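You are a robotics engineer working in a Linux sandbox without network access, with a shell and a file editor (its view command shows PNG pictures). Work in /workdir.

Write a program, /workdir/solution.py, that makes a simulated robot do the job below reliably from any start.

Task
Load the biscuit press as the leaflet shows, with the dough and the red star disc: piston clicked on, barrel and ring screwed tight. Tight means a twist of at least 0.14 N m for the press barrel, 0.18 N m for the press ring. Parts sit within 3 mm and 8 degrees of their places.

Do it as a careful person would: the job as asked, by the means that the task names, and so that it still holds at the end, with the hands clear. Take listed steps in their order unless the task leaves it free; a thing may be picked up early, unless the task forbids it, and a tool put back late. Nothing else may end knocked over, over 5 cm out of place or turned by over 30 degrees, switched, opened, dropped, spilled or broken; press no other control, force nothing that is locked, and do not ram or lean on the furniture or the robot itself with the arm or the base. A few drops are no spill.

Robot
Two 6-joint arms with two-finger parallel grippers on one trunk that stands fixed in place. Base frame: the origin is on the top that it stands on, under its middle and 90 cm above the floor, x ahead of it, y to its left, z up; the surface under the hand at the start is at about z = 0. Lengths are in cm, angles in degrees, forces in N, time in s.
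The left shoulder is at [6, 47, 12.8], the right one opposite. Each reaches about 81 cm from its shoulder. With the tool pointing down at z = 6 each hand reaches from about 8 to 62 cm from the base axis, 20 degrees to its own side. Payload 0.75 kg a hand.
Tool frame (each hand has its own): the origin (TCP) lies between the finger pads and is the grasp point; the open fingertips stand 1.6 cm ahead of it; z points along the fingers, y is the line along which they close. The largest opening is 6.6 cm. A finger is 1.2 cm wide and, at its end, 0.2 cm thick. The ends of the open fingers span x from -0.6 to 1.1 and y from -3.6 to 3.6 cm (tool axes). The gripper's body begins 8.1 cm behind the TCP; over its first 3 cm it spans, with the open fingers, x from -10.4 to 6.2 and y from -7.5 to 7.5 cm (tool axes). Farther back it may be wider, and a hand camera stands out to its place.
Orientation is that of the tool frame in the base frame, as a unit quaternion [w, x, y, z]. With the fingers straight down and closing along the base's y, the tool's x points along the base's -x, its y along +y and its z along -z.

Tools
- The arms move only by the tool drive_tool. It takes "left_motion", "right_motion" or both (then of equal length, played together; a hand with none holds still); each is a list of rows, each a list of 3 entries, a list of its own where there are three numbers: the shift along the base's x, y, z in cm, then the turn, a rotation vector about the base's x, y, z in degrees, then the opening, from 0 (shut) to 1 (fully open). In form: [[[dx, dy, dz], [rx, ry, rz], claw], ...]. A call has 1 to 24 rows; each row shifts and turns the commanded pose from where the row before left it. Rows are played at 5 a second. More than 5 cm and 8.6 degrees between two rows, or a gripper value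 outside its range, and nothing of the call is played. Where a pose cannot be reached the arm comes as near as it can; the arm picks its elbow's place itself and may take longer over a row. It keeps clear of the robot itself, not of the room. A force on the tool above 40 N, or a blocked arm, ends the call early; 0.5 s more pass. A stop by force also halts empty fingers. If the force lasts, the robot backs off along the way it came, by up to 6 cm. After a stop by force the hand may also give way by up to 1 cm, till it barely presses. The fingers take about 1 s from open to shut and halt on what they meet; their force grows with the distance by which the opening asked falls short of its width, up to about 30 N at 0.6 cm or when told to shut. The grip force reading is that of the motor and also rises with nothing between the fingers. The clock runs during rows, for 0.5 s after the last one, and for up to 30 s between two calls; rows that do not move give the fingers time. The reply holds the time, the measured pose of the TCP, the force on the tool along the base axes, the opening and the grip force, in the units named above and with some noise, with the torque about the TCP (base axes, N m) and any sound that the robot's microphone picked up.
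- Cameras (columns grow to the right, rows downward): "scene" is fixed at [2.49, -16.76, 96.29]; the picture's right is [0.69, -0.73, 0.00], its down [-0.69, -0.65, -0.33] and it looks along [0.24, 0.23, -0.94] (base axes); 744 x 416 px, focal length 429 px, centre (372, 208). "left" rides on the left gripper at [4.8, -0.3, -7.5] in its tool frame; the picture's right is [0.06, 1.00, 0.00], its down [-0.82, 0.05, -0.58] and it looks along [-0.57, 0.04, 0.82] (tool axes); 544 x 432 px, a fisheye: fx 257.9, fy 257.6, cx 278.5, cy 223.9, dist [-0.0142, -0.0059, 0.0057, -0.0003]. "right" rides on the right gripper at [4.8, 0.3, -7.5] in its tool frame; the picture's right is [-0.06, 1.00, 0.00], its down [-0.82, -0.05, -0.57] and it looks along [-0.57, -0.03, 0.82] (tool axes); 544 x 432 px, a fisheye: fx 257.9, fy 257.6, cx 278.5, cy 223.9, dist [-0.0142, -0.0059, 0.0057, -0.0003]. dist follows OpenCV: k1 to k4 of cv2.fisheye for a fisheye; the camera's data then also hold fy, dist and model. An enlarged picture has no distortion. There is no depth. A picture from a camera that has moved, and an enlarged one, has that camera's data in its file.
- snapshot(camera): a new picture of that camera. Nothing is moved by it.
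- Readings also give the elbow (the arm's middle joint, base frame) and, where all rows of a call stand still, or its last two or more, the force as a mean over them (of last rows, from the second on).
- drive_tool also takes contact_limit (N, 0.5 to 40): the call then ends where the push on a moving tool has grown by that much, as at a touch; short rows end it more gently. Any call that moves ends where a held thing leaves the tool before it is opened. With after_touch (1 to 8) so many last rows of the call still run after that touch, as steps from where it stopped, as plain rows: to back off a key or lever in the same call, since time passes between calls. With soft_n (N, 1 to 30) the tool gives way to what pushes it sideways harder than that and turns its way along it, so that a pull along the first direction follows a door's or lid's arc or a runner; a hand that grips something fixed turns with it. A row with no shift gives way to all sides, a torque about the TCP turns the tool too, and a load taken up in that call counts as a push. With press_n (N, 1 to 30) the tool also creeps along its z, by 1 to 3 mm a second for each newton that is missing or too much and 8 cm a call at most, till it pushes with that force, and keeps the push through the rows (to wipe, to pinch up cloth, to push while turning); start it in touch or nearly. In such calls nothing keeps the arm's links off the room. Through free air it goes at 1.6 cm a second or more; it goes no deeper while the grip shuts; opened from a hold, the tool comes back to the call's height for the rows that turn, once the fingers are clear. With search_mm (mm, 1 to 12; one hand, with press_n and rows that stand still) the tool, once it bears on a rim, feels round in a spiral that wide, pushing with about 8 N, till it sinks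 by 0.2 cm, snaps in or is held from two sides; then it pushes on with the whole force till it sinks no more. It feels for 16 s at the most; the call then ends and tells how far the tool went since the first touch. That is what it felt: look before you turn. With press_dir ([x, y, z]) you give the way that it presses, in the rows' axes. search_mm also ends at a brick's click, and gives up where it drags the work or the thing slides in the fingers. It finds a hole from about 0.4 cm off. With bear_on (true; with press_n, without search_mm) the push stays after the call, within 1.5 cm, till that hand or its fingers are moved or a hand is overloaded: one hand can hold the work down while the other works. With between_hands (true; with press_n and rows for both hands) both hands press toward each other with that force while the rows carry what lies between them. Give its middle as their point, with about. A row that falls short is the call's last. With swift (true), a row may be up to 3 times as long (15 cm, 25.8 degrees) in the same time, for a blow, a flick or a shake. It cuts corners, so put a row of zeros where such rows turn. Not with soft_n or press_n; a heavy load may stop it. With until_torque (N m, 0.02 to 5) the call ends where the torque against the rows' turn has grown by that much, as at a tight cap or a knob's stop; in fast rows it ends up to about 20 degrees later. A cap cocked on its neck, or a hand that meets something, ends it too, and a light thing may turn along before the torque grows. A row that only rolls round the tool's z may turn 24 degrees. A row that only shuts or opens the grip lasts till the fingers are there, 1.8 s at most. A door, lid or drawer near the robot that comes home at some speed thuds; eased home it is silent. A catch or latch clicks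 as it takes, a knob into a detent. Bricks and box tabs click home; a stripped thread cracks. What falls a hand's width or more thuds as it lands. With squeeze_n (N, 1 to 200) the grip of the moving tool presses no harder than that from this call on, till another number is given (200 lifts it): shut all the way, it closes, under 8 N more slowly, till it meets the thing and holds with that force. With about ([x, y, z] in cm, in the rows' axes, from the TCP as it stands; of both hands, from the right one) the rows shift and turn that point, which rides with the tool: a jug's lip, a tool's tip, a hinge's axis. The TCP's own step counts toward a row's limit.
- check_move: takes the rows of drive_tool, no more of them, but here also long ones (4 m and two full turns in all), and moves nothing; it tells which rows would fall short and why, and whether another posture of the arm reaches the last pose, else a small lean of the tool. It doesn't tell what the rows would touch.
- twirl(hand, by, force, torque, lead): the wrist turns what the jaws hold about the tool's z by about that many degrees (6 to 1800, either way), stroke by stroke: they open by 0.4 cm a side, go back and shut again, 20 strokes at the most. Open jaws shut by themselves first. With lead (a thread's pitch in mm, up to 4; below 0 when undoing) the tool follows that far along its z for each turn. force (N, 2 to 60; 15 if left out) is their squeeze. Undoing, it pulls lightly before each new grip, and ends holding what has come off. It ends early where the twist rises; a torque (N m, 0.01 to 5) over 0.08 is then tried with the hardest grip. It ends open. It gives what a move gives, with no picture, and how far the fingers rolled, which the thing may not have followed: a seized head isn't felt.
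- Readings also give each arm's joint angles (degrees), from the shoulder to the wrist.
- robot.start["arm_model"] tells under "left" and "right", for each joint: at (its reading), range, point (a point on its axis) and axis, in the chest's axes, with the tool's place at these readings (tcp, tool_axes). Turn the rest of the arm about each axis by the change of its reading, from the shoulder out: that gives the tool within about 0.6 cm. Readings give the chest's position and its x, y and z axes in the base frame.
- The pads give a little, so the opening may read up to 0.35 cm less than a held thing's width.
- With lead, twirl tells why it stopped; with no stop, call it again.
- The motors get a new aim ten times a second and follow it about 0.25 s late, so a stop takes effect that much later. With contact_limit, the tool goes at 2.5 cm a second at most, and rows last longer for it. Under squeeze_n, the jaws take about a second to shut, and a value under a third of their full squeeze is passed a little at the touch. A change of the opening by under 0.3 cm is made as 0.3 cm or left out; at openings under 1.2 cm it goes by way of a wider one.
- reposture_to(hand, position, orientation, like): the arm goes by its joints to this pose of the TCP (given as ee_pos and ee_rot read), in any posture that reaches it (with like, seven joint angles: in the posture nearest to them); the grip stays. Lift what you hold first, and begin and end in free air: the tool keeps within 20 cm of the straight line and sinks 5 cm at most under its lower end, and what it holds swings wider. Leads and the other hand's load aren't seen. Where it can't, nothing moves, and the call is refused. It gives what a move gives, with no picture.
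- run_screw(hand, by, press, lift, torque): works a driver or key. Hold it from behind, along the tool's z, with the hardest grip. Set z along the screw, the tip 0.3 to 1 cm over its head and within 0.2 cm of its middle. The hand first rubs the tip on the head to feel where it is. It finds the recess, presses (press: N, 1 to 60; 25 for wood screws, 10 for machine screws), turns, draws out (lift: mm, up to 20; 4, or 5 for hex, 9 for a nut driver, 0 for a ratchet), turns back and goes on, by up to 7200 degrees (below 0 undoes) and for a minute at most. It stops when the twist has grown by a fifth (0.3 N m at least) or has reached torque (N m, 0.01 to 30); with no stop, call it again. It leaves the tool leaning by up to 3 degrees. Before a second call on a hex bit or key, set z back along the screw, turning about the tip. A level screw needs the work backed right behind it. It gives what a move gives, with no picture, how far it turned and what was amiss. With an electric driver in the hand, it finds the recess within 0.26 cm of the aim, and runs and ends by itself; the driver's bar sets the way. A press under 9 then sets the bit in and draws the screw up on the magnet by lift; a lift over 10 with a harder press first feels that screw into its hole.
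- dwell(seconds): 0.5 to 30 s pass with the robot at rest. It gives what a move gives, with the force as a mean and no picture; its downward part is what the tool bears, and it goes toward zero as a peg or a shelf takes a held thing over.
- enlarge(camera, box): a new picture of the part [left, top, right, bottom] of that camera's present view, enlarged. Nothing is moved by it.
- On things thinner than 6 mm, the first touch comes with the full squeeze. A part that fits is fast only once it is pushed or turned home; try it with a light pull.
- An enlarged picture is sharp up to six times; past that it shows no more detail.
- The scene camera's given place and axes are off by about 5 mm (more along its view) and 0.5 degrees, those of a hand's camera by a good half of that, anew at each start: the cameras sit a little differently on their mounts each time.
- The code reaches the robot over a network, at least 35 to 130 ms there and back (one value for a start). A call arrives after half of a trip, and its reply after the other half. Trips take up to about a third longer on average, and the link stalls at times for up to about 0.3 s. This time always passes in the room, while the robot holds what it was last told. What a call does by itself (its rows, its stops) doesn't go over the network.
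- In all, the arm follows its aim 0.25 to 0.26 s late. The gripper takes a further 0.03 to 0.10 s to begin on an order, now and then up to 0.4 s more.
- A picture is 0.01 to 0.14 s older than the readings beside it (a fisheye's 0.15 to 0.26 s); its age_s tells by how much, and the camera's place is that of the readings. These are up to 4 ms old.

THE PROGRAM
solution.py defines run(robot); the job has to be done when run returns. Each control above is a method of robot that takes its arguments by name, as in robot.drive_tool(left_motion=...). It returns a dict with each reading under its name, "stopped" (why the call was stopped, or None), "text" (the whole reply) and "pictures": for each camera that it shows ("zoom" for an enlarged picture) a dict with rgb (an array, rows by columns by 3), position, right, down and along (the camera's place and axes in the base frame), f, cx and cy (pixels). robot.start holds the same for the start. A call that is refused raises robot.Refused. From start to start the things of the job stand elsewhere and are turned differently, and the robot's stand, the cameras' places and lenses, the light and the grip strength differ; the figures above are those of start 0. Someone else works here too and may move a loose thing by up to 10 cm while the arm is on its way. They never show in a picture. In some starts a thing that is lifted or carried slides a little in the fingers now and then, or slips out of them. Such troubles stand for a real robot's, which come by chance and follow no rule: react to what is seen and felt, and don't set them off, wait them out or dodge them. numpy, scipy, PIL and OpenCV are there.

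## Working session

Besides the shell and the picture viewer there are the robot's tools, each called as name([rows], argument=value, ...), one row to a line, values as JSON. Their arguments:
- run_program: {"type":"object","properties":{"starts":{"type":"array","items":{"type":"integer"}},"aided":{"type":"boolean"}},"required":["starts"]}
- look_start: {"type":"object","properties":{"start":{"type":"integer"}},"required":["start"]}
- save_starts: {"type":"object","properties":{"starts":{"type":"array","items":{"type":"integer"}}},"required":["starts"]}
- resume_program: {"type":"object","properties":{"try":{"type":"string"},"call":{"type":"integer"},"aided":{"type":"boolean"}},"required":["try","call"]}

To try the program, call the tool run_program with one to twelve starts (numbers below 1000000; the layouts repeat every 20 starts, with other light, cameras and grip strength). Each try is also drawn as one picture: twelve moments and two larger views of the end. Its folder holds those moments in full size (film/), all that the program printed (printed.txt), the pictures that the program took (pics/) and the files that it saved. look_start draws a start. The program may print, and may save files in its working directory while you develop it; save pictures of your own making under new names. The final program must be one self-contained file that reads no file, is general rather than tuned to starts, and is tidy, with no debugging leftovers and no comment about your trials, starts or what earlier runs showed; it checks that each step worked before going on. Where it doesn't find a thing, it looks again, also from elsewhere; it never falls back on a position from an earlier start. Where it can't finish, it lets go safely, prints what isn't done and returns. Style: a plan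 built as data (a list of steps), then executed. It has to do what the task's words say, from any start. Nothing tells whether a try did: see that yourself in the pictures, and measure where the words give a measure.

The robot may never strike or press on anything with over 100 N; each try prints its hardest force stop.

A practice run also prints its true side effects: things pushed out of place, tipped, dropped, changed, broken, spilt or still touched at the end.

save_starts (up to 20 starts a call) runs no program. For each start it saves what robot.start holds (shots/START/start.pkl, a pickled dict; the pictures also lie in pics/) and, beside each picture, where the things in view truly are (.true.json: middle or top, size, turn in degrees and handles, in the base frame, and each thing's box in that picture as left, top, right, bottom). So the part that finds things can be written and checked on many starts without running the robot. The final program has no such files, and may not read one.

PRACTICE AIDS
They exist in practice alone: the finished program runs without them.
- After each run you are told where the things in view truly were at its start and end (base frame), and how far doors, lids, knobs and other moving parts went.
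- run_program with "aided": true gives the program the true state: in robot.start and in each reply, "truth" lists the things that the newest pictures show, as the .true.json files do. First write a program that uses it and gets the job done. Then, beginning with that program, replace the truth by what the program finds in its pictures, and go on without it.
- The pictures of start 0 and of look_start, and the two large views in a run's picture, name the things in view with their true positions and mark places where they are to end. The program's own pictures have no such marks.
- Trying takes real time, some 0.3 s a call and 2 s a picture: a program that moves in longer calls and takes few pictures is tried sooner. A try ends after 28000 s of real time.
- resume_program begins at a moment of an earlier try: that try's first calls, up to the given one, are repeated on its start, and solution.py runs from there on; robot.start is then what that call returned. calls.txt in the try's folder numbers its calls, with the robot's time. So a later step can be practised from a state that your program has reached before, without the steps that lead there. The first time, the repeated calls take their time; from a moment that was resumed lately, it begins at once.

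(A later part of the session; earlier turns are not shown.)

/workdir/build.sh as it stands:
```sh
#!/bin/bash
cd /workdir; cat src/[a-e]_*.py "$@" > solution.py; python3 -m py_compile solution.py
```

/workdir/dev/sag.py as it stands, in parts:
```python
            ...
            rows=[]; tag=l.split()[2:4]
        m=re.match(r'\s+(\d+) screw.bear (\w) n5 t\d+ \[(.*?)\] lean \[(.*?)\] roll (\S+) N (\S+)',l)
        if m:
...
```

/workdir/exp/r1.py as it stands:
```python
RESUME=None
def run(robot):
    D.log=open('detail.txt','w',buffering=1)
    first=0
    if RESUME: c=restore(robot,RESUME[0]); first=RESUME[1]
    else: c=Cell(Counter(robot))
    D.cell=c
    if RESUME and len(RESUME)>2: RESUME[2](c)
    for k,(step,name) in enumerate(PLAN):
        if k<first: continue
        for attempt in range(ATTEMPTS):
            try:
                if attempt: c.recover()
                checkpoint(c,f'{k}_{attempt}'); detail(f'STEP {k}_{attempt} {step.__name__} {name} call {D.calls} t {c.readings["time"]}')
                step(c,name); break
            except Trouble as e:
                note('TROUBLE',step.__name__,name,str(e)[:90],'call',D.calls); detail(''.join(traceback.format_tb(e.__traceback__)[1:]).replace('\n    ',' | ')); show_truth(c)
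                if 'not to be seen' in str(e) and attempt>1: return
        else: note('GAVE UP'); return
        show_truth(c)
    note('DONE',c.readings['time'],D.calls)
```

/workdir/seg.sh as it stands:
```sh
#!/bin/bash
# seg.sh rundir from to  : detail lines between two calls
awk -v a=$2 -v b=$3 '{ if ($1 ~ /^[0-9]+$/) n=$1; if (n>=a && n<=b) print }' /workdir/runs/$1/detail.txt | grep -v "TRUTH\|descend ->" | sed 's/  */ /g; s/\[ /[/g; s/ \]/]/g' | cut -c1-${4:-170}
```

View /workdir/runs/030_start40/film.png

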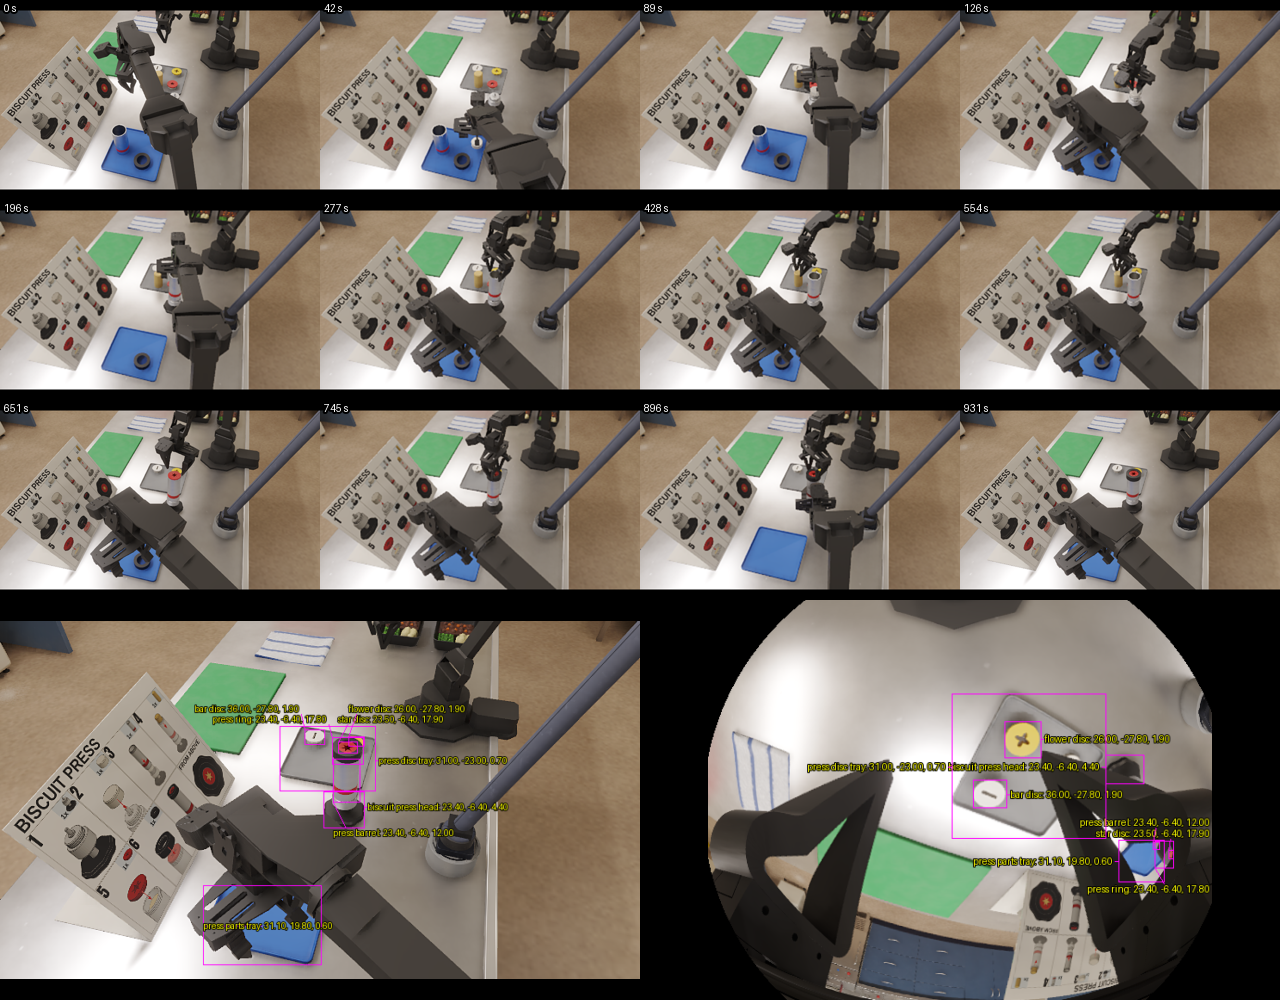

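```bash
cd /workdir; ./build.sh exp/dbg.py exp/r1.py; mkdir -p old/c6a; cp src/* old/c6a/
```

```text
(no output)
```

run_program(starts=[75,68,72,76,60,79,62,78,70,71,73,74], aided=true)

```text
start 75: the program ran to its end; ended at 911 s after 778 calls; force stops 0; side effects: none; picture: runs/031_start75/film.png
truly, at the start (base frame, cm): biscuit press head middle [30.5, -8.6, 4.4], turned 70.0 degrees; dough roll middle [36.0, -23.2, 4.3], turned -90.0 degrees; star disc middle [26.0, -23.2, 1.9], turned -90.0 degrees; press piston middle [29.3, 10.4, 1.3], turned -109.0 degrees; press barrel middle [38.2, 14.1, 6.4], turned -91.0 degrees; press ring middle [28.3, 18.8, 1.3], turned -91.0 degrees; bar disc middle [36.0, -32.8, 1.9], turned -90.0 degrees; press parts tray middle [33.2, 14.2, 0.6], turned -91.0 degrees; press disc tray middle [31.0, -28.0, 0.7], turned -90.0 degrees; flower disc middle [26.0, -32.8, 1.9], turned -90.0 degrees; biscuit press leaflet middle [59.5, 1.3, 13.3], turned -81.0 degrees; chopping board middle [65.0, -42.0, 0.7], turned 90.0 degrees
truly, at the end (base frame, cm): biscuit press head middle [26.8, -6.2, 4.4], turned -42.0 degrees; dough roll middle [26.6, -6.1, 13.2], turned -108.0 degrees; star disc middle [26.8, -6.2, 17.9], turned -176.0 degrees; press piston middle [26.8, -6.2, 8.4], turned 113.0 degrees; press barrel middle [26.8, -6.2, 12.0], turned -47.0 degrees; press ring middle [26.8, -6.2, 17.8], turned -7.0 degrees; flower disc middle [26.0, -32.8, 1.9], turned -90.0 degrees; bar disc middle [36.0, -32.8, 1.9], turned -90.0 degrees; press disc tray middle [31.0, -28.0, 0.7], turned -90.0 degrees; press parts tray middle [33.2, 14.2, 0.6], turned -91.0 degrees
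   TEXT 117 ['heard: snap']
   tighten barrel free 0.06 n 6 N 16.7 T 0.247 0.259 0.299 0.375
   TEXT 475 ['heard: thud', 'stopped in row 6 (right hand): the held thing left the tool; the commanded pose is now the measured one']
TROUBLE put_on disc stopped in row 6 (right hand): the held thing left the tool; the commanded pose is now the call 475
   find disc: err 0.3 at [38.1, -22.3, 0.9] tilt 0
   tighten ring free 0.05 n 6 N 8.4 T 0.295 0.373 0.519
DONE 911.3 778

start 68: the program ran to its end; ended at 845 s after 743 calls; force stops 0; side effects: none; picture: runs/031_start68/film.png
truly, at the start (base frame, cm): biscuit press head middle [24.2, -9.9, 4.4], turned 41.0 degrees; dough roll middle [36.0, -23.2, 4.3], turned -90.0 degrees; star disc middle [26.0, -23.2, 1.9], turned -90.0 degrees; press piston middle [33.9, 8.2, 1.3], turned 35.0 degrees; press barrel middle [38.8, 14.8, 6.4], turned -96.0 degrees; press ring middle [29.3, 20.3, 1.3], turned -96.0 degrees; bar disc middle [36.0, -32.8, 1.9], turned -90.0 degrees; press disc tray middle [31.0, -28.0, 0.7], turned -90.0 degrees; press parts tray middle [33.8, 15.3, 0.6], turned -96.0 degrees; flower disc middle [26.0, -32.8, 1.9], turned -90.0 degrees; biscuit press leaflet middle [65.9, 4.3, 13.3], turned -99.0 degrees; chopping board middle [65.0, -42.0, 0.7], turned 90.0 degrees
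truly, at the end (base frame, cm): biscuit press head middle [23.8, -9.4, 4.4], turned -1.0 degrees; dough roll middle [23.6, -9.5, 13.2], turned -89.0 degrees; star disc middle [23.8, -9.3, 17.9], turned -104.0 degrees; press piston middle [23.8, -9.4, 8.4], turned -67.0 degrees; press barrel middle [23.8, -9.4, 12.0], turned 14.0 degrees; press ring middle [23.8, -9.4, 17.8], turned 65.0 degrees; flower disc middle [26.0, -32.8, 1.9], turned -90.0 degrees; bar disc middle [36.0, -32.8, 1.9], turned -90.0 degrees; press disc tray middle [31.0, -28.0, 0.7], turned -90.0 degrees; press parts tray middle [33.8, 15.3, 0.6], turned -96.0 degrees
truly, parts that move: label drawer slides from 0 (shut) to 240 (open) mm: 0 at the start, 0 to 0 on the way, 0 at the end
TROUBLE put_on piston the piston is not where it was call 37
   find piston: err 1.0 at [31.6, 10.1, 1.3] tilt 0
   TEXT 127 ['heard: snap']
   tighten barrel free 0.04 n 5 N 17.0 T 0.206 0.247 0.256 0.300
   tighten ring free 0.05 n 4 N 7.3 T 0.263 0.412
DONE 844.7 743

start 72: the program ran to its end; ended at 936 s after 849 calls; force stops 0; side effects: none; picture: runs/031_start72/film.png
truly, at the start (base frame, cm): biscuit press head middle [21.1, -8.2, 4.4], turned 153.0 degrees; dough roll middle [27.0, -23.4, 4.3], turned 49.0 degrees; star disc middle [18.6, -22.5, 1.9], turned -99.0 degrees; press piston middle [19.7, 11.7, 1.3], turned -8.0 degrees; press barrel middle [26.0, 14.0, 6.4], turned -90.0 degrees; press ring middle [17.8, 20.2, 1.3], turned 136.0 degrees; biscuit press leaflet middle [53.8, 3.7, 13.3], turned -95.0 degrees; press parts tray middle [21.0, 14.0, 0.6], turned -90.0 degrees; bar disc middle [27.0, -33.5, 1.9], turned -99.0 degrees; press disc tray middle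 [22.8, -28.0, 0.7], turned -99.0 degrees; flower disc middle [17.1, -31.9, 1.9], turned -99.0 degrees; chopping board middle [55.0, -42.0, 0.7], turned 90.0 degrees
truly, at the end (base frame, cm): biscuit press head middle [20.7, -7.2, 4.4], turned 72.0 degrees; dough roll middle [20.6, -7.4, 13.2], turned 17.0 degrees; star disc middle [20.7, -7.3, 17.9], turned -130.0 degrees; press barrel middle [20.7, -7.3, 12.0], turned -9.0 degrees; press ring middle [20.7, -7.3, 17.8], turned -94.0 degrees; bar disc middle [27.0, -33.5, 1.9], turned -99.0 degrees; flower disc middle [17.1, -31.9, 1.9], turned -99.0 degrees; press disc tray middle [22.8, -28.0, 0.7], turned -99.0 degrees; press parts tray middle [20.9, 14.1, 0.6], turned -90.0 degrees; chopping board middle [55.0, -42.0, 0.7], turned 90.0 degrees
   TEXT 149 ['heard: snap']
TROUBLE put_on barrel stopped in row 3 (left hand): the held thing left the tool; the commanded pose is now the  call 192
   find barrel: err 0.6 at [26.1, 13.8, 6.4] tilt 0
   tighten barrel free 0.06 n 6 N 20.0 T 0.250 0.259 0.236 0.349
   tighten ring free 0.05 n 3 N 5.4 T 0.259 0.411
DONE 936.0 849

start 76: the program ran to its end; ended at 839 s after 730 calls; force stops 0; side effects: none; picture: runs/031_start76/film.png
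truly, at the start (base frame, cm): biscuit press head middle [28.0, -6.8, 4.4], turned -140.0 degrees; dough roll middle [31.6, -23.3, 4.3], turned -89.0 degrees; star disc middle [21.6, -23.5, 1.9], turned -89.0 degrees; press piston middle [24.2, 9.1, 1.3], turned -72.0 degrees; press barrel middle [34.8, 14.7, 6.4], turned -92.0 degrees; press ring middle [25.0, 19.6, 1.3], turned -92.0 degrees; bar disc middle [31.7, -32.9, 1.9], turned -89.0 degrees; press disc tray middle [26.7, -28.2, 0.7], turned -89.0 degrees; press parts tray middle [29.8, 14.9, 0.6], turned -92.0 degrees; flower disc middle [21.7, -33.1, 1.9], turned -89.0 degrees; biscuit press leaflet middle [62.6, 1.6, 13.3], turned -89.0 degrees; chopping board middle [60.0, -42.0, 0.7], turned 90.0 degrees
truly, at the end (base frame, cm): biscuit press head middle [26.3, -5.3, 4.4], turned 157.0 degrees; dough roll middle [26.2, -5.3, 13.2], turned -104.0 degrees; star disc middle [26.4, -5.3, 17.9], turned -123.0 degrees; press piston middle [26.4, -5.4, 8.4], turned -146.0 degrees; press barrel middle [26.4, -5.4, 12.0], turned 5.0 degrees; press ring middle [26.4, -5.4, 17.8], turned 59.0 degrees; flower disc middle [21.7, -33.1, 1.9], turned -89.0 degrees; bar disc middle [31.7, -32.9, 1.9], turned -89.0 degrees; press disc tray middle [26.7, -28.2, 0.7], turned -89.0 degrees; press parts tray middle [29.8, 14.9, 0.6], turned -92.0 degrees
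   TEXT 110 ['heard: snap']
   tighten barrel free 0.04 n 14 N 19.8 T 0.200 0.229 0.236 0.301
   tighten ring free 0.04 n 3 N 8.3 T 0.233 0.402
DONE 839.3 730

start 60: the program ran to its end; ended at 855 s after 768 calls; force stops 0; side effects: none; picture: runs/031_start60/film.png
truly, at the start (base frame, cm): biscuit press head middle [22.4, -5.9, 4.4], turned -99.0 degrees; dough roll middle [32.5, -17.3, 4.3], turned -34.0 degrees; star disc middle [26.0, -18.2, 1.9], turned -90.0 degrees; press piston middle [24.5, 14.5, 1.3], turned 100.0 degrees; press barrel middle [36.1, 19.9, 6.4], turned -89.0 degrees; press ring middle [27.5, 23.1, 1.3], turned -107.0 degrees; press parts tray middle [31.1, 19.8, 0.6], turned -89.0 degrees; biscuit press leaflet middle [59.2, 11.5, 13.3], turned -88.0 degrees; press disc tray middle [31.0, -23.0, 0.7], turned -90.0 degrees; flower disc middle [26.0, -27.8, 1.9], turned -90.0 degrees; bar disc middle [36.0, -27.8, 1.9], turned -90.0 degrees
truly, at the end (base frame, cm): biscuit press head middle [21.1, -5.5, 4.4], turned -150.0 degrees; dough roll middle [21.1, -5.3, 13.2], turned -26.0 degrees; star disc middle [21.2, -5.5, 17.9], turned -91.0 degrees; press piston middle [21.2, -5.4, 8.4], turned 53.0 degrees; press barrel middle [21.2, -5.4, 12.0], turned -8.0 degrees; press ring middle [21.2, -5.4, 17.8], turned 12.0 degrees; flower disc middle [26.0, -27.8, 1.9], turned -90.0 degrees; bar disc middle [36.0, -27.8, 1.9], turned -90.0 degrees; press disc tray middle [31.0, -23.0, 0.7], turned -90.0 degrees; press parts tray middle [31.1, 19.8, 0.6], turned -89.0 degrees
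   TEXT 117 ['heard: snap']
   tighten barrel free 0.05 n 7 N 19.5 T 0.200 0.208 0.316
   tighten ring free 0.06 n 4 N 7.0 T 0.372 0.409
DONE 855.4 768

start 79: the program ran to its end; ended at 780 s after 724 calls; force stops 0; side effects: none; picture: runs/031_start79/film.png
truly, at the start (base frame, cm): biscuit press head middle [24.6, 8.3, 4.4], turned -124.0 degrees; dough roll middle [31.2, -8.3, 4.3], turned -93.0 degrees; star disc middle [21.2, -7.8, 1.9], turned -93.0 degrees; press piston middle [23.6, 25.3, 1.3], turned -88.0 degrees; press barrel middle [33.5, 30.1, 6.4], turned -88.0 degrees; press ring middle [23.3, 34.3, 1.3], turned -88.0 degrees; tea towel middle [49.9, -63.0, 0.3], its own corners [[61.1, -72.1, 0.1], [61.2, -71.4, 0.3], [60.3, -71.6, 0.5], [60.1, -71.9, 0.6]], 26% lying open; press parts tray middle [28.5, 30.0, 0.6], turned -88.0 degrees; biscuit press leaflet middle [57.4, 18.1, 13.3], turned -76.0 degrees; chopping board middle [60.0, -27.0, 0.7], turned 90.0 degrees; bar disc middle [30.7, -17.9, 1.9], turned -93.0 degrees; flower disc middle [20.7, -17.4, 1.9], turned -93.0 degrees; press disc tray middle [26.0, -12.8, 0.7], turned -93.0 degrees
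truly, at the end (base frame, cm): biscuit press head middle [24.7, 7.7, 4.4], turned -165.0 degrees; dough roll middle [24.8, 7.5, 13.2], turned -58.0 degrees; star disc middle [24.7, 7.8, 17.9], turned -73.0 degrees; press piston middle [24.7, 7.7, 8.4], turned -85.0 degrees; press barrel middle [24.7, 7.7, 12.0], turned 18.0 degrees; press ring middle [24.7, 7.7, 17.8], turned 48.0 degrees; press parts tray middle [28.5, 30.0, 0.6], turned -88.0 degrees; flower disc middle [20.7, -17.4, 1.9], turned -93.0 degrees; bar disc middle [30.7, -17.9, 1.9], turned -93.0 degrees; press disc tray middle [26.0, -12.8, 0.7], turned -93.0 degrees; biscuit press leaflet middle [57.4, 18.1, 13.3], turned -76.0 degrees; chopping board middle [60.0, -27.0, 0.7], turned 90.0 degrees; tea towel middle [49.9, -63.0, 0.3], its own corners [[61.1, -72.1, 0.1], [61.2, -71.4, 0.3], [60.3, -71.6, 0.5], [60.1, -71.9, 0.6]], 26% lying open
   TEXT 98 ['heard: snap']
   tighten barrel free 0.05 n 13 N 18.1 T 0.236 0.279 0.277 0.314
   tighten ring free 0.04 n 4 N 7.2 T 0.280 0.349 0.458
DONE 780.1 724

start 62: the program ran to its end; ended at 879 s after 792 calls; force stops 0; side effects: none; picture: runs/031_start62/film.png
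truly, at the start (base frame, cm): biscuit press head middle [18.0, -5.0, 4.4], turned 51.0 degrees; dough roll middle [24.3, -25.7, 4.3], turned -4.0 degrees; star disc middle [16.0, -23.2, 1.9], turned -90.0 degrees; press piston middle [20.2, 11.9, 1.3], turned 11.0 degrees; press barrel middle [27.3, 17.2, 6.4], turned -70.0 degrees; press ring middle [16.4, 18.1, 1.3], turned -70.0 degrees; biscuit press leaflet middle [50.3, 5.8, 13.3], turned -80.0 degrees; bar disc middle [26.0, -32.8, 1.9], turned -90.0 degrees; press disc tray middle [21.0, -28.0, 0.7], turned -90.0 degrees; press parts tray middle [22.6, 15.5, 0.6], turned -70.0 degrees; chopping board middle [55.0, -42.0, 0.7], turned 90.0 degrees; flower disc middle [16.0, -32.8, 1.9], turned -90.0 degrees
truly, at the end (base frame, cm): biscuit press head middle [18.2, -5.3, 4.4], turned -18.0 degrees; dough roll middle [18.0, -5.3, 13.2], turned 9.0 degrees; star disc middle [18.1, -5.3, 17.9], turned -91.0 degrees; press piston middle [18.2, -5.3, 8.4], turned -162.0 degrees; press barrel middle [18.2, -5.3, 12.0], turned 18.0 degrees; press ring middle [18.2, -5.3, 17.8], turned 105.0 degrees; bar disc middle [26.0, -32.8, 1.9], turned -90.0 degrees; flower disc middle [16.0, -32.8, 1.9], turned -90.0 degrees; press disc tray middle [21.0, -28.0, 0.7], turned -90.0 degrees; press parts tray middle [22.6, 15.5, 0.6], turned -70.0 degrees; chopping board middle [55.0, -42.0, 0.7], turned 90.0 degrees; biscuit press leaflet middle [50.3, 5.8, 13.3], turned -80.0 degrees
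TROUBLE put_on piston the piston is not where it was call 36
   find piston: err 0.4 at [23.2, 11.7, 1.3] tilt 0
   TEXT 134 ['heard: snap']
   tighten barrel free 0.05 n 18 N 15.4 T 0.280 0.265 0.239 0.327
   tighten ring free 0.04 n 3 N 4.4 T 0.301 0.391
DONE 879.2 792

start 78: the program ran to its end; ended at 964 s after 808 calls; force stops 0; side effects: none; picture: runs/031_start78/film.png
truly, at the start (base frame, cm): biscuit press head middle [25.6, -4.8, 4.4], turned 137.0 degrees; dough roll middle [28.2, -24.0, 4.3], turned -20.0 degrees; star disc middle [20.7, -23.1, 1.9], turned -94.0 degrees; press piston middle [26.2, 10.7, 1.3], turned -71.0 degrees; press barrel middle [34.1, 18.2, 6.4], turned -71.0 degrees; press ring middle [22.8, 17.5, 1.3], turned 60.0 degrees; press parts tray middle [29.4, 16.6, 0.6], turned -71.0 degrees; bar disc middle [30.0, -33.4, 1.9], turned -94.0 degrees; press disc tray middle [25.4, -28.2, 0.7], turned -94.0 degrees; flower disc middle [20.0, -32.6, 1.9], turned -94.0 degrees; biscuit press leaflet middle [62.2, 1.4, 13.3], turned -89.0 degrees; chopping board middle [60.0, -42.0, 0.7], turned 90.0 degrees
truly, at the end (base frame, cm): biscuit press head middle [24.2, -3.2, 4.4], turned 24.0 degrees; dough roll middle [24.1, -3.1, 13.2], turned -51.0 degrees; star disc middle [24.2, -3.2, 17.9], turned -142.0 degrees; press piston middle [24.2, -3.2, 8.4], turned 132.0 degrees; press barrel middle [24.2, -3.2, 12.0], turned -27.0 degrees; press ring middle [24.2, -3.2, 17.8], turned 158.0 degrees; flower disc middle [20.0, -32.6, 1.9], turned -94.0 degrees; bar disc middle [30.0, -33.4, 1.9], turned -94.0 degrees; press disc tray middle [25.4, -28.2, 0.7], turned -94.0 degrees; press parts tray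 middle [29.4, 16.6, 0.6], turned -71.0 degrees; chopping board middle [60.0, -42.0, 0.7], turned 90.0 degrees
   TEXT 118 ['heard: snap']
   tighten barrel free 0.05 n 7 N 17.0 T 0.300 0.307
   tighten ring free 0.04 n 5 N 8.2 T 0.297 0.355 0.462
DONE 963.4 808

start 70: the program ran to its end; ended at 891 s after 782 calls; force stops 0; side effects: none; picture: runs/031_start70/film.png
truly, at the start (base frame, cm): biscuit press head middle [19.0, -1.2, 4.4], turned -34.0 degrees; dough roll middle [30.8, -18.6, 4.3], turned -93.0 degrees; star disc middle [20.8, -18.1, 1.9], turned -93.0 degrees; press piston middle [26.6, 16.3, 1.3], turned -75.0 degrees; press barrel middle [35.0, 23.3, 6.4], turned -75.0 degrees; press ring middle [24.6, 23.4, 1.3], turned 155.0 degrees; press disc tray middle [25.6, -23.1, 0.7], turned -93.0 degrees; press parts tray middle [30.2, 22.0, 0.6], turned -75.0 degrees; bar disc middle [30.3, -28.2, 1.9], turned -93.0 degrees; flower disc middle [20.3, -27.7, 1.9], turned -93.0 degrees; biscuit press leaflet middle [58.8, 13.2, 13.3], turned -91.0 degrees; chopping board middle [60.0, -37.0, 0.7], turned 90.0 degrees
truly, at the end (base frame, cm): biscuit press head middle [16.3, -0.3, 4.4], turned -157.0 degrees; dough roll middle [16.3, -0.5, 13.2], turned -123.0 degrees; star disc middle [16.3, -0.3, 17.9], turned -137.0 degrees; press piston middle [16.3, -0.3, 8.4], turned -171.0 degrees; press barrel middle [16.3, -0.3, 12.0], turned -52.0 degrees; press ring middle [16.3, -0.3, 17.8], turned -126.0 degrees; flower disc middle [20.3, -27.7, 1.9], turned -93.0 degrees; bar disc middle [30.3, -28.2, 1.9], turned -93.0 degrees; press disc tray middle [25.6, -23.1, 0.7], turned -93.0 degrees; press parts tray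 middle [30.2, 22.0, 0.6], turned -75.0 degrees; chopping board middle [60.0, -37.0, 0.7], turned 90.0 degrees; biscuit press leaflet middle [58.8, 13.2, 13.3], turned -91.0 degrees
truly, parts that move: label drawer slides from 0 (shut) to 240 (open) mm: 0 at the start, 0 to 0 on the way, 0 at the end; scoop drawer slides from 0 (shut) to 240 (open) mm: 0 at the start, 0 to 0 on the way, 0 at the end
   TEXT 120 ['heard: snap']
   tighten barrel free 0.05 n 6 N 16.7 T 0.271 0.298 0.287 0.315
   tighten ring free 0.06 n 4 N 6.5 T 0.253 0.360 0.399
DONE 891.0 782

start 71: the program ran to its end; ended at 945 s after 855 calls; force stops 0; side effects: none; picture: runs/031_start71/film.png
truly, at the start (base frame, cm): biscuit press head middle [15.6, -3.0, 4.4], turned -173.0 degrees; dough roll middle [18.4, -17.1, 4.3], turned -43.0 degrees; star disc middle [11.8, -17.2, 1.9], turned -98.0 degrees; press piston middle [10.3, 15.1, 1.3], turned 89.0 degrees; press barrel middle [21.0, 19.0, 6.4], turned -90.0 degrees; press ring middle [11.0, 23.5, 1.3], turned -90.0 degrees; biscuit press leaflet middle [43.6, 8.6, 13.3], turned -78.0 degrees; bar disc middle [20.4, -28.1, 1.9], turned -98.0 degrees; press disc tray middle [16.1, -22.7, 0.7], turned -98.0 degrees; press parts tray middle [16.0, 19.0, 0.6], turned -90.0 degrees; flower disc middle [10.5, -26.7, 1.9], turned -98.0 degrees; chopping board middle [50.0, -37.0, 0.7], turned 90.0 degrees
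truly, at the end (base frame, cm): biscuit press head middle [13.4, -2.5, 4.4], turned 126.0 degrees; dough roll middle [13.4, -2.4, 13.2], turned -65.0 degrees; star disc middle [13.4, -2.6, 17.9], turned -129.0 degrees; press piston middle [13.4, -2.6, 8.4], turned 22.0 degrees; press barrel middle [13.4, -2.6, 12.0], turned 13.0 degrees; press ring middle [13.4, -2.6, 17.8], turned 52.0 degrees; bar disc middle [20.4, -28.1, 1.9], turned -98.0 degrees; flower disc middle [10.5, -26.7, 1.9], turned -98.0 degrees; press disc tray middle [16.1, -22.7, 0.7], turned -98.0 degrees; press parts tray middle [16.0, 19.0, 0.6], turned -90.0 degrees; chopping board middle [50.0, -37.0, 0.7], turned 90.0 degrees; biscuit press leaflet middle [43.6, 8.6, 13.3], turned -78.0 degrees
truly, parts that move: label drawer slides from 0 (shut) to 240 (open) mm: 0 at the start, 0 to 0 on the way, 0 at the end; scoop drawer slides from 0 (shut) to 240 (open) mm: 0 at the start, 0 to 0 on the way, 0 at the end
   TEXT 109 ['heard: snap']
   tighten barrel free 0.06 n 8 N 17.7 T 0.250 0.247 0.286 0.320
   tighten ring free 0.05 n 50 N 5.0 T
TROUBLE hold_and_tighten ring the ring is not tight call 764
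   tighten ring free 0.05 n 20 N 7.5 T 0.260 0.329 0.344 0.406
DONE 944.9 855

start 73: the program ran to its end; ended at 974 s after 879 calls; force stops 0; side effects: none; picture: runs/031_start73/film.png
truly, at the start (base frame, cm): biscuit press head middle [20.1, -0.5, 4.4], turned 168.0 degrees; dough roll middle [25.9, -19.0, 4.3], turned -154.0 degrees; star disc middle [18.0, -17.6, 1.9], turned -100.0 degrees; press piston middle [24.5, 12.9, 1.3], turned 161.0 degrees; press barrel middle [29.7, 21.1, 6.4], turned -79.0 degrees; press ring middle [19.0, 23.5, 1.3], turned -79.0 degrees; press parts tray middle [24.8, 20.1, 0.6], turned -79.0 degrees; biscuit press leaflet middle [54.7, 10.1, 13.3], turned -97.0 degrees; bar disc middle [26.1, -28.8, 1.9], turned -100.0 degrees; press disc tray middle [22.0, -23.2, 0.7], turned -100.0 degrees; flower disc middle [16.3, -27.1, 1.9], turned -100.0 degrees; chopping board middle [55.0, -37.0, 0.7], turned 90.0 degrees
truly, at the end (base frame, cm): biscuit press head middle [20.0, 1.8, 4.4], turned -59.0 degrees; dough roll middle [20.1, 1.7, 13.2], turned 60.0 degrees; star disc middle [20.0, 1.8, 17.9], turned 98.0 degrees; press piston middle [20.0, 1.8, 8.4], turned -34.0 degrees; press barrel middle [20.0, 1.8, 12.0], turned -179.0 degrees; press ring middle [20.0, 1.8, 17.8], turned -92.0 degrees; bar disc middle [26.1, -28.8, 1.9], turned -100.0 degrees; flower disc middle [16.3, -27.1, 1.9], turned -100.0 degrees; press disc tray middle [22.0, -23.2, 0.7], turned -100.0 degrees; press parts tray middle [24.8, 20.1, 0.6], turned -79.0 degrees; chopping board middle [55.0, -37.0, 0.7], turned 90.0 degrees; biscuit press leaflet middle [54.7, 10.1, 13.3], turned -97.0 degrees
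truly, parts that move: label drawer slides from 0 (shut) to 240 (open) mm: 0 at the start, 0 to 0 on the way, 0 at the end
TROUBLE put_on piston the piston is not where it was call 42
   find piston: err 0.7 at [20.7, 15.7, 1.3] tilt 0
   TEXT 138 ['heard: snap']
   tighten barrel free 0.04 n 29 N 15.5 T 0.176 0.200 0.240 0.240
TROUBLE tighten barrel the barrel is not tight call 413
   tighten barrel free 0.04 n 15 N 14.9 T 0.279 0.282 0.274 0.327
   tighten ring free 0.05 n 11 N 9.4 T 0.233 0.246 0.291 0.391
DONE 973.8 879

start 74: the program ran to its end; ended at 1000 s after 833 calls; force stops 0; side effects: none; picture: runs/031_start74/film.png
truly, at the start (base frame, cm): biscuit press head middle [18.5, 0.5, 4.4], turned -45.0 degrees; dough roll middle [23.3, -18.3, 4.3], turned 172.0 degrees; star disc middle [17.1, -17.1, 1.9], turned -106.0 degrees; press piston middle [18.0, 17.5, 1.3], turned -85.0 degrees; press barrel middle [27.5, 22.8, 6.4], turned -85.0 degrees; press ring middle [19.3, 25.5, 1.3], turned -9.0 degrees; biscuit press leaflet middle [48.8, 7.7, 13.3], turned -97.0 degrees; press parts tray middle [22.6, 22.4, 0.6], turned -85.0 degrees; press disc tray middle [20.6, -23.1, 0.7], turned -106.0 degrees; bar disc middle [24.0, -29.1, 1.9], turned -106.0 degrees; flower disc middle [14.4, -26.3, 1.9], turned -106.0 degrees; chopping board middle [55.0, -37.0, 0.7], turned 90.0 degrees
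truly, at the end (base frame, cm): biscuit press head middle [19.6, 0.8, 4.4], turned 108.0 degrees; dough roll middle [19.6, 0.9, 13.2], turned 54.0 degrees; star disc middle [19.6, 0.8, 17.9], turned 132.0 degrees; press piston middle [19.6, 0.7, 8.4], turned -75.0 degrees; press barrel middle [19.6, 0.7, 12.0], turned -136.0 degrees; press ring middle [19.6, 0.7, 17.8], turned -26.0 degrees; bar disc middle [24.0, -29.1, 1.9], turned -106.0 degrees; flower disc middle [14.4, -26.3, 1.9], turned -106.0 degrees; press disc tray middle [20.6, -23.1, 0.7], turned -106.0 degrees; press parts tray middle [22.6, 22.4, 0.6], turned -85.0 degrees; chopping board middle [55.0, -37.0, 0.7], turned 90.0 degrees; biscuit press leaflet middle [48.8, 7.7, 13.3], turned -97.0 degrees
TROUBLE put_on piston the piston is not where it was call 42
   find piston: err 0.7 at [26.6, 17.2, 1.3] tilt 0
   TEXT 162 ['heard: snap']
   tighten barrel free 0.05 n 14 N 19.5 T 0.275 0.284 0.285 0.349
   tighten ring free 0.05 n 6 N 8.7 T 0.269 0.307 0.401
DONE 999.5 833
```

```bash
cd /workdir; cat dev/yaws.py | head -30; python3 dev/yaws.py 031 2>&1 | tail -14; for r in 031_start{75,71,73,70,78,74}; do echo $r; grep "^STEP\|TRUTH  head" runs/$r/detail.txt | awk '/STEP/{s=$3" "$4} /TRUTH/&&s~/screw|tighten|put_on barrel|put_on ring/{printf "%s %s%s y%s | ",s,$3,$4,$7}'; echo; done
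```

```text
import sys,re
for d in sys.argv[1:]:
    step=None; T={}; rows={}
    for l in open(f'runs/{d}/detail.txt'):
        m=re.match(r'STEP (\S+)',l)
        if m: step=m[1]
        m=re.match(r'\s+TRUTH\s+(\w+) \[(.*?)\] yaw (\S+) tilt (\S+) \[(.*?)\]',l)
        if m: rows.setdefault(step.split('_')[0],{})[m[1]]=(float(m[3]),m[5])
    out=d
    for k in('3','4','5'):
        r=rows.get(k,{})
        if 'barrel' in r and 'head' in r: out+=' b-h %3d(%s)'%((r['barrel'][0]-r['head'][0])%360,r['barrel'][1].split(',')[0])
    out+=' |'
    for k in('8','9','10'):
        r=rows.get(k,{})
        if 'barrel' in r and 'ring' in r: out+=' r-b %3d(%s)'%((r['ring'][0]-r['barrel'][0])%360,r['ring'][1].split(',')[0])
    print(out)
Traceback (most recent call last):
  File "/workdir/dev/yaws.py", line 4, in <module>
    for l in open(f'runs/{d}/detail.txt'):
             ~~~~^^^^^^^^^^^^^^^^^^^^^^^^
FileNotFoundError: [Errno 2] No such file or directory: 'runs/031/detail.txt'
031_start75
put_on barrel [30.7,-8.5, y70.0 | screw barrel [29.5,-7.7, y17.0 | tighten barrel [29.5,-7.5, y4.0 | put_on ring [29.5,-7.5, y4.0 | screw ring [26.8,-6.2, y-42.0 | hold_and_tighten ring [26.8,-6.2, y-42.0 | 
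031_start71
put_on barrel [15.7,-3.3, y-171.0 | screw barrel [14.3,-3.1, y161.0 | tighten barrel [14.3,-2.7, y157.0 | put_on ring [14.3,-2.6, y157.0 | screw ring [13.4,-2.3, y126.0 | hold_and_tighten ring [13.4,-2.4, y126.0 | hold_and_tighten ring [13.4,-2.5, y126.0 | 
031_start73
put_on barrel [20.1,-0.5, y169.0 | screw barrel [20.7,0.8, y128.0 | tighten barrel [20.3,0.8, y126.0 | tighten barrel [20.1,0.7, y105.0 | put_on ring [20.1,0.7, y105.0 | screw ring [20.1,1.7, y-59.0 | hold_and_tighten ring [20.0,1.8, y-59.0 | 
031_start70
put_on barrel [19.1,-1.2, y-34.0 | screw barrel [17.6,-0.7, y-95.0 | tighten barrel [17.6,-0.7, y-99.0 | put_on ring [17.6,-0.7, y-99.0 | screw ring [16.2,-0.2, y-156.0 | hold_and_tighten ring [16.3,-0.3, y-157.0 | 
031_start78
put_on barrel [25.7,-4.8, y137.0 | screw barrel [25.4,-4.0, y80.0 | tighten barrel [25.3,-4.0, y75.0 | put_on ring [24.9,-3.7, y75.0 | screw ring [24.1,-3.1, y24.0 | hold_and_tighten ring [24.2,-3.2, y24.0 | 
031_start74
put_on barrel [18.2,0.5, y-45.0 | screw barrel [19.3,0.2, y-115.0 | tighten barrel [19.4,0.1, y-119.0 | put_on ring [19.3,0.1, y-118.0 | screw ring [19.6,0.6, y109.0 | hold_and_tighten ring [19.6,0.8, y108.0 | 
```

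```bash
cd /workdir; for r in 031_start{71,75}; do echo $r; awk '/^STEP 11_0/{f=1} /^STEP 12_0/{f=0} f' runs/$r/detail.txt | grep "screw.bear\|sight_on_press ring\|TEXT" | sed 's/  */ /g; s/\[ /[/g; s/ \]/]/g; s/lean \[[^]]*\]//; s/screw.bear//' | cut -c1-110; done
```

```text
031_start71
 sight_on_press ring -> 17.69 match 0.65 tilt 0.4
 574  r n5 t616 [14.28 -2.91 19.92]  roll -117 N 1.1 T 0.07 w 5.66 g 33
 575  r n5 t618 [14.27 -3.02 19.89]  roll -77 N 4.2 T 0.07 w 5.65 g 33
 576  r n5 t619 [14.52 -2.99 19.87]  roll -38 N 7.5 T 0.04 w 5.65 g 33
 577  r n5 t621 [14.65 -2.92 19.83]  roll 2 N 3.1 T 0.06 w 5.65 g 32
 578  r n5 t622 [14.72 -2.86 19.84]  roll 42 N 5.7 T 0.08 w 5.65 g 32
 579  r n5 t624 [14.68 -2.84 19.81]  roll 83 N 4.3 T 0.04 w 5.65 g 32
 580  r n5 t625 [14.35 -2.74 19.75]  roll 122 N 5.3 T 0.05 w 5.63 g 31
 581  r n5 t627 [14.24 -2.74 19.72]  roll 162 N 6.5 T 0.11 w 5.63 g 32
 sight_on_press ring -> 17.32 match 0.66 tilt 0.2
 611  r n5 t666 [14.05 -2.57 19.68]  roll -116 N -3.4 T 0.07 w 5.63 g 32
 612  r n5 t668 [14.13 -2.62 19.66]  roll -76 N 2.1 T 0.06 w 5.63 g 33
 613  r n5 t669 [14.13 -2.62 19.63]  roll -37 N 4.1 T 0.04 w 5.63 g 32
 614  r n5 t671 [14.22 -2.71 19.59]  roll 3 N 6.7 T 0.04 w 5.63 g 32
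 615  r n5 t672 [14.21 -2.61 19.53]  roll 43 N 8.0 T 0.04 w 5.63 g 32
 616  r n5 t674 [14.14 -2.59 19.5]  roll 83 N 6.0 T 0.10 w 5.63 g 32
 617  r n5 t675 [14.07 -2.62 19.49]  roll 124 N 5.9 T 0.02 w 5.63 g 31
 618  r n5 t677 [13.94 -2.62 19.47]  roll 164 N 6.4 T 0.05 w 5.63 g 32
 sight_on_press ring -> 16.94 match 0.64 tilt 0.5
 651  r n5 t718 [13.76 -2.39 19.14]  roll -117 N 4.1 T 0.04 w 5.66 g 32
 652  r n5 t719 [13.78 -2.39 19.11]  roll -77 N 7.8 T 0.05 w 5.66 g 33
 653  r n5 t721 [13.84 -2.34 19.03]  roll -38 N 8.4 T 0.04 w 5.66 g 33
 654  r n5 t722 [13.91 -2.34 18.97]  roll 2 N 5.1 T 0.05 w 5.66 g 33
 655  r n5 t724 [13.95 -2.37 18.94]  roll 42 N 11.6 T 0.05 w 5.66 g 33
 656  r n5 t726 [13.97 -2.47 18.83]  roll 83 N 9.5 T 0.05 w 5.66 g 33
 sight_on_press ring -> 17.07 match 0.70 tilt 0.4
031_start75
 sight_on_press ring -> 17.66 match 0.69 tilt 0.2
 623  r n5 t699 [29.33 -7.36 19.88]  roll -120 N 2.3 T 0.07 w 5.66 g 33
 624  r n5 t701 [29.33 -7.31 19.85]  roll -80 N 6.1 T 0.07 w 5.66 g 33
 625  r n5 t703 [29.46 -7.39 19.81]  roll -40 N 7.1 T 0.05 w 5.66 g 33
 626  r n5 t704 [29.54 -7.36 19.77]  roll 0 N 4.7 T 0.02 w 5.65 g 32
 627  r n5 t706 [29.56 -7.37 19.74]  roll 40 N 3.4 T 0.05 w 5.63 g 32
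 628  r n5 t708 [29.49 -7.38 19.71]  roll 80 N 5.6 T 0.08 w 5.63 g 31
 629  r n5 t710 [29.52 -7.42 19.68]  roll 120 N 6.6 T 0.00 w 5.63 g 32
 630  r n5 t711 [29.51 -7.42 19.65]  roll 160 N 7.3 T 0.08 w 5.63 g 32
 sight_on_press ring -> 17.38 match 0.68 tilt 0.1
 663  r n5 t753 [28.67 -6.98 19.59]  roll -118 N 0.5 T 0.04 w 5.68 g 33
 664  r n5 t755 [28.63 -7.01 19.59]  roll -78 N 4.8 T 0.05 w 5.68 g 34
 665  r n5 t757 [28.77 -7.15 19.52]  roll -39 N 7.1 T 0.06 w 5.66 g 33
 666  r n5 t758 [28.82 -7.09 19.47]  roll 1 N 6.0 T 0.05 w 5.63 g 31
 667  r n5 t760 [28.83 -7.12 19.43]  roll 41 N 5.6 T 0.07 w 5.63 g 32
 668  r n5 t762 [28.44 -7.07 19.38]  roll 82 N 7.0 T 0.09 w 5.63 g 31
 669  r n5 t763 [28.44 -7.04 19.37]  roll 121 N 6.4 T 0.02 w 5.63 g 32
 670  r n5 t765 [28.39 -6.93 19.36]  roll 161 N 5.6 T 0.03 w 5.63 g 31
 sight_on_press ring -> 17.11 match 0.68 tilt 0.3
 700  r n5 t804 [27.61 -6.69 19.66]  roll -119 N 4.3 T 0.03 w 5.70 g 32
 701  r n5 t806 [27.7 -6.7 19.62]  roll -79 N 6.0 T 0.06 w 5.70 g 33
 702  r n5 t808 [27.86 -6.78 19.56]  roll -39 N 6.2 T 0.08 w 5.70 g 33
 703  r n5 t809 [28.06 -6.8 19.55]  roll 1 N 9.6 T 0.06 w 5.70 g 32
 704  r n5 t811 [28.12 -6.91 19.48]  roll 41 N 9.7 T 0.09 w 5.70 g 33
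 705  r n5 t812 [27.98 -6.91 19.47]  roll 81 N 11.4 T 0.03 w 5.70 g 33
 706  r n5 t814 [27.47 -6.66 19.47]  roll 122 N 10.1 T 0.08 w 5.70 g 33
 707  r n5 t816 [27.18 -6.38 19.42]  roll 161 N -0.6 T -0.02 w 5.70 g 33
 TEXT 707 ['stopped in row 5 (right hand): the torque grew by the amount asked; the commanded pose is now the 
 sight_on_press ring -> 16.88 match 0.68 tilt 0.3
```

```bash
cd /workdir; ./seg.sh 031_start75 629 664 150; ./seg.sh 031_start75 669 701 150
```

```text
 629 screw.bear r n5 t710 [29.52 -7.42 19.68] lean [-0.2 0.37] roll 120 N 6.6 T 0.00 w 5.63 g 32
 630 screw.bear r n5 t711 [29.51 -7.42 19.65] lean [0.4 0.35] roll 160 N 7.3 T 0.08 w 5.63 g 32
 631 leave_press.ease_off r n1 t712 [29.54 -7.46 19.65] lean [0.58 0.5] roll 160 N 5.5 T 0.00 w 5.63 g 31
 632 leave_press.ease_off r n1 t713 [29.5 -7.55 19.67] lean [0.79 0.97] roll 160 N 5.4 T 0.04 w 5.63 g 32
 633 leave_press.ease_off r n1 t714 [29.49 -7.56 19.67] lean [0.94 0.95] roll 160 N 4.4 T -0.03 w 5.62 g 32
 634 leave_press.ease_off r n1 t714 [29.46 -7.48 19.73] lean [0.91 0.79] roll 159 N 2.2 T -0.01 w 5.62 g 32
 635 leave_press.ease_off r n1 t715 [29.5 -7.24 19.79] lean [0.46 0.26] roll 160 N -0.3 T 0.04 w 5.62 g 32
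 636 let_go.set_opening r n3 t717 [29.16 -6.99 19.82] lean [0.23 0.21] roll 160 N -4.6 T -0.01 w 6.59 g 0
 637 let_go.rise r n2 t718 [29.17 -6.94 20.32] lean [0.13 -0.02] roll 160 N -4.6 T 0.05 w 6.59 g 0
 638 let_go.rise r n2 t719 [29.31 -7.03 20.9] lean [0.12 -0.02] roll 160 N -4.2 T -0.05 w 6.59 g 0
 639 let_go.rise r n2 t720 [29.35 -7.21 21.77] lean [0.2 0.05] roll 160 N -1.9 T -0.01 w 6.59 g 0
 640 go.move r n2 t721 [29.31 -7.23 23.8] lean [-0.04 -0.57] roll 160 N 2.7 T -0.06 w 6.59 g 0
 641 go.move r n2 t722 [29.35 -7.16 23.57] lean [-0.02 -0.41] roll 160 N 3.2 T -0.02 w 6.59 g 0
 642 go.move r n24 t727 [29.34 -7.14 23.16] lean [0.82 0.29] roll 53 N 1.3 T -0.03 w 6.59 g 0
 643 go.move r n24 t733 [29.51 -7.07 22.81] lean [0.2 1.22] roll -118 N 0.8 T -0.01 w 6.59 g 0
 644 go.move r n15 t736 [29.49 -6.99 22.5] lean [0.04 1.26] roll -159 N -2.5 T -0.02 w 6.59 g 0
 645 go.move r n2 t738 [29.51 -7.09 22.83] lean [0.24 0.61] roll -160 N -6.1 T -0.02 w 6.59 g 0
 [79] sight mid [28.46 -6.96 11.84] moved [-1.03 0.29 0.05] tilt [-0.07 -0.05] match 0.77 seen 1.00
 647 come_over.descend r n4 t739 [28.82 -7.11 22.17] lean [0.12 0.21] roll -159 N -7.6 T -0.03 w 6.59 g 0
 648 come_over.descend r n1 t740 [28.62 -7.09 21.8] lean [-0.22 -0.15] roll -158 N -6.7 T 0.03 w 6.59 g 0
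 649 come_over.descend r n1 t741 [28.63 -6.99 21.62] lean [-0.14 -0.37] roll -158 N -6.2 T 0.01 w 6.59 g 0
 650 come_over.descend r n1 t742 [28.61 -7.02 21.63] lean [-0.18 -0.26] roll -158 N -4.1 T 0.01 w 6.59 g 0
 651 come_over.descend r n1 t742 [28.5 -7.18 21.71] lean [0.14 0.21] roll -158 N -1.3 T -0.01 w 6.59 g 0
 652 come_over.descend r n1 t743 [28.5 -7.17 21.73] lean [0.03 0.18] roll -158 N 3.6 T -0.03 w 6.59 g 0
 653 come_over.descend r n1 t744 [28.7 -6.87 21.77] lean [-0.39 -0.7] roll -158 N 2.3 T -0.00 w 6.59 g 0
 654 come_over.descend r n1 t745 [28.64 -6.92 21.63] lean [0.01 -0.44] roll -158 N 3.3 T -0.05 w 6.59 g 0
 655 come_over.descend r n1 t746 [28.59 -7.03 21.48] lean [0.35 -0.08] roll -159 N 3.0 T -0.04 w 6.59 g 0
 [80] sight_on_press mid [28.64 -7.06 18.64] moved [-0.01 -0.04 -0.02] tilt [-0.1 -0.12] match 0.68 seen 1.00
 sight_on_press ring -> 17.38 match 0.68 tilt 0.1
 [81] sight_top mid [28.64 -7.05 18.33] moved [-0. -0.03 0.01] tilt [-0.07 -0.07] match 0.66 seen 1.00
 658 grip_to_turn.descend r n2 t747 [28.72 -7.11 21.15] lean [0.13 0.2] roll -159 N 2.4 T -0.00 w 6.59 g 0
 659 grip_to_turn.descend r n2 t748 [28.77 -7.04 20.61] lean [0.07 0.06] roll -158 N 1.9 T 0.04 w 6.59 g 0
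 660 grip_to_turn.descend r n1 t749 [28.73 -7.11 20.08] lean [0.07 0.43] roll -158 N -1.2 T 0.05 w 6.59 g 0
 661 grip_to_turn.descend r n1 t750 [28.7 -7.05 19.63] lean [0.15 0.21] roll -158 N -3.1 T -0.01 w 6.59 g 0
 662 grip_to_turn.set_opening r n3 t751 [28.71 -7.03 19.61] lean [-0.07 0.13] roll -158 N -1.4 T -0.03 w 5.68 g 33
 663 screw.bear r n5 t753 [28.67 -6.98 19.59] lean [-0.68 -0.13] roll -118 N 0.5 T 0.04 w 5.68 g 33
 664 screw.bear r n5 t755 [28.63 -7.01 19.59] lean [-0.91 0.14] roll -78 N 4.8 T 0.05 w 5.68 g 34
 669 screw.bear r n5 t763 [28.44 -7.04 19.37] lean [-0.11 0.41] roll 121 N 6.4 T 0.02 w 5.63 g 32
 670 screw.bear r n5 t765 [28.39 -6.93 19.36] lean [0.33 0.27] roll 161 N 5.6 T 0.03 w 5.63 g 31
 671 leave_press.ease_off r n1 t766 [28.39 -6.96 19.36] lean [0.42 0.34] roll 162 N 5.6 T -0.00 w 5.63 g 31
 672 leave_press.ease_off r n1 t766 [28.38 -7.06 19.38] lean [0.62 0.81] roll 162 N 4.8 T 0.03 w 5.63 g 31
 673 leave_press.ease_off r n1 t767 [28.36 -7.06 19.4] lean [0.89 1.03] roll 162 N 2.2 T 0.04 w 5.63 g 31
 674 leave_press.ease_off r n1 t768 [28.45 -6.86 19.4] lean [0.59 0.48] roll 161 N 1.0 T -0.07 w 5.63 g 31
 675 let_go.set_opening r n3 t770 [28.14 -6.65 19.46] lean [0.82 0.22] roll 161 N -2.8 T -0.06 w 6.59 g 0
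 676 let_go.rise r n2 t770 [28.15 -6.57 19.95] lean [0.63 -0.08] roll 161 N -4.4 T -0.03 w 6.59 g 0
 677 let_go.rise r n2 t772 [28.4 -6.83 20.7] lean [0.87 0.13] roll 161 N -2.4 T -0.02 w 6.59 g 0
 678 let_go.rise r n2 t773 [28.15 -6.67 21.53] lean [0.45 -0.06] roll 161 N 1.7 T 0.04 w 6.59 g 0
 679 go.move r n2 t774 [28.13 -6.76 23.29] lean [0.34 -0.29] roll 161 N 2.4 T 0.04 w 6.59 g 0
 680 go.move r n24 t779 [28.23 -6.7 23.15] lean [1.93 0.63] roll 54 N 2.2 T 0.02 w 6.59 g 0
 681 go.move r n24 t784 [28.65 -6.48 22.64] lean [-0.33 1.62] roll -117 N -3.6 T -0.03 w 6.59 g 0
 682 go.move r n15 t788 [28.69 -6.37 22.1] lean [-0.39 1.25] roll -159 N -7.3 T -0.04 w 6.59 g 0
 683 go.move r n2 t789 [28.51 -6.76 23.1] lean [-0.05 0.29] roll -159 N -8.6 T -0.07 w 6.59 g 0
 684 go.move r n2 t790 [28.38 -6.97 22.57] lean [0.07 0.32] roll -159 N -6.5 T -0.02 w 6.59 g 0
 [82] sight mid [27.53 -6.67 11.78] moved [-0.91 0.21 0.03] tilt [-0.05 -0.02] match 0.76 seen 1.00
 686 come_over.descend r n3 t792 [27.83 -6.79 21.9] lean [-0.07 -0.09] roll -158 N -7.4 T 0.01 w 6.59 g 0
 687 come_over.descend r n1 t792 [27.59 -6.74 21.58] lean [0.34 -0.19] roll -158 N -6.7 T -0.07 w 6.59 g 0
 688 come_over.descend r n1 t793 [27.58 -6.67 21.35] lean [-0.02 -0.2] roll -158 N -6.4 T 0.03 w 6.59 g 0
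 689 come_over.descend r n1 t794 [27.6 -6.66 21.22] lean [0.02 -0.31] roll -158 N -5.7 T 0.01 w 6.59 g 0
 [83] sight_on_press mid [27.67 -6.69 18.37] moved [-0.01 0.02 0.] tilt [0.05 -0.3] match 0.68 seen 1.00
 sight_on_press ring -> 17.11 match 0.68 tilt 0.3
 [84] sight_top mid [27.66 -6.69 18.2] moved [-0.01 0.01 -0.] tilt [0.04 -0.19] match 0.68 seen 1.00
 692 grip_to_turn.descend r n2 t796 [27.68 -6.73 21.07] lean [-0.31 -0.06] roll -158 N -3.7 T 0.04 w 6.59 g 0
 693 grip_to_turn.descend r n2 t797 [27.69 -6.76 20.61] lean [-0.3 -0.06] roll -158 N -4.0 T -0.01 w 6.59 g 0
 694 grip_to_turn.descend r n2 t798 [27.6 -6.66 20.39] lean [0.02 -0.31] roll -158 N -1.9 T -0.04 w 6.59 g 0
 695 grip_to_turn.descend r n1 t798 [27.57 -6.73 20.19] lean [0.2 -0.13] roll -158 N -0.9 T -0.00 w 6.59 g 0
 696 grip_to_turn.descend r n1 t799 [27.71 -6.75 20.2] lean [0.13 -0.27] roll -158 N 2.9 T 0.02 w 6.59 g 0
 697 grip_to_turn.descend r n1 t800 [27.81 -6.71 19.96] lean [-0.27 -0.18] roll -158 N 2.3 T -0.02 w 6.59 g 0
 698 grip_to_turn.descend r n1 t801 [27.67 -6.73 19.71] lean [-0.3 -0.06] roll -158 N 3.5 T 0.00 w 6.59 g 0
 699 grip_to_turn.set_opening r n3 t802 [27.69 -6.77 19.67] lean [-0.22 0.09] roll -158 N 3.9 T 0.01 w 5.70 g 33
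 700 screw.bear r n5 t804 [27.61 -6.69 19.66] lean [-0.19 0.] roll -119 N 4.3 T 0.03 w 5.70 g 32
 701 screw.bear r n5 t806 [27.7 -6.7 19.62] lean [-0.19 0.04] roll -79 N 6.0 T 0.06 w 5.70 g 33
```

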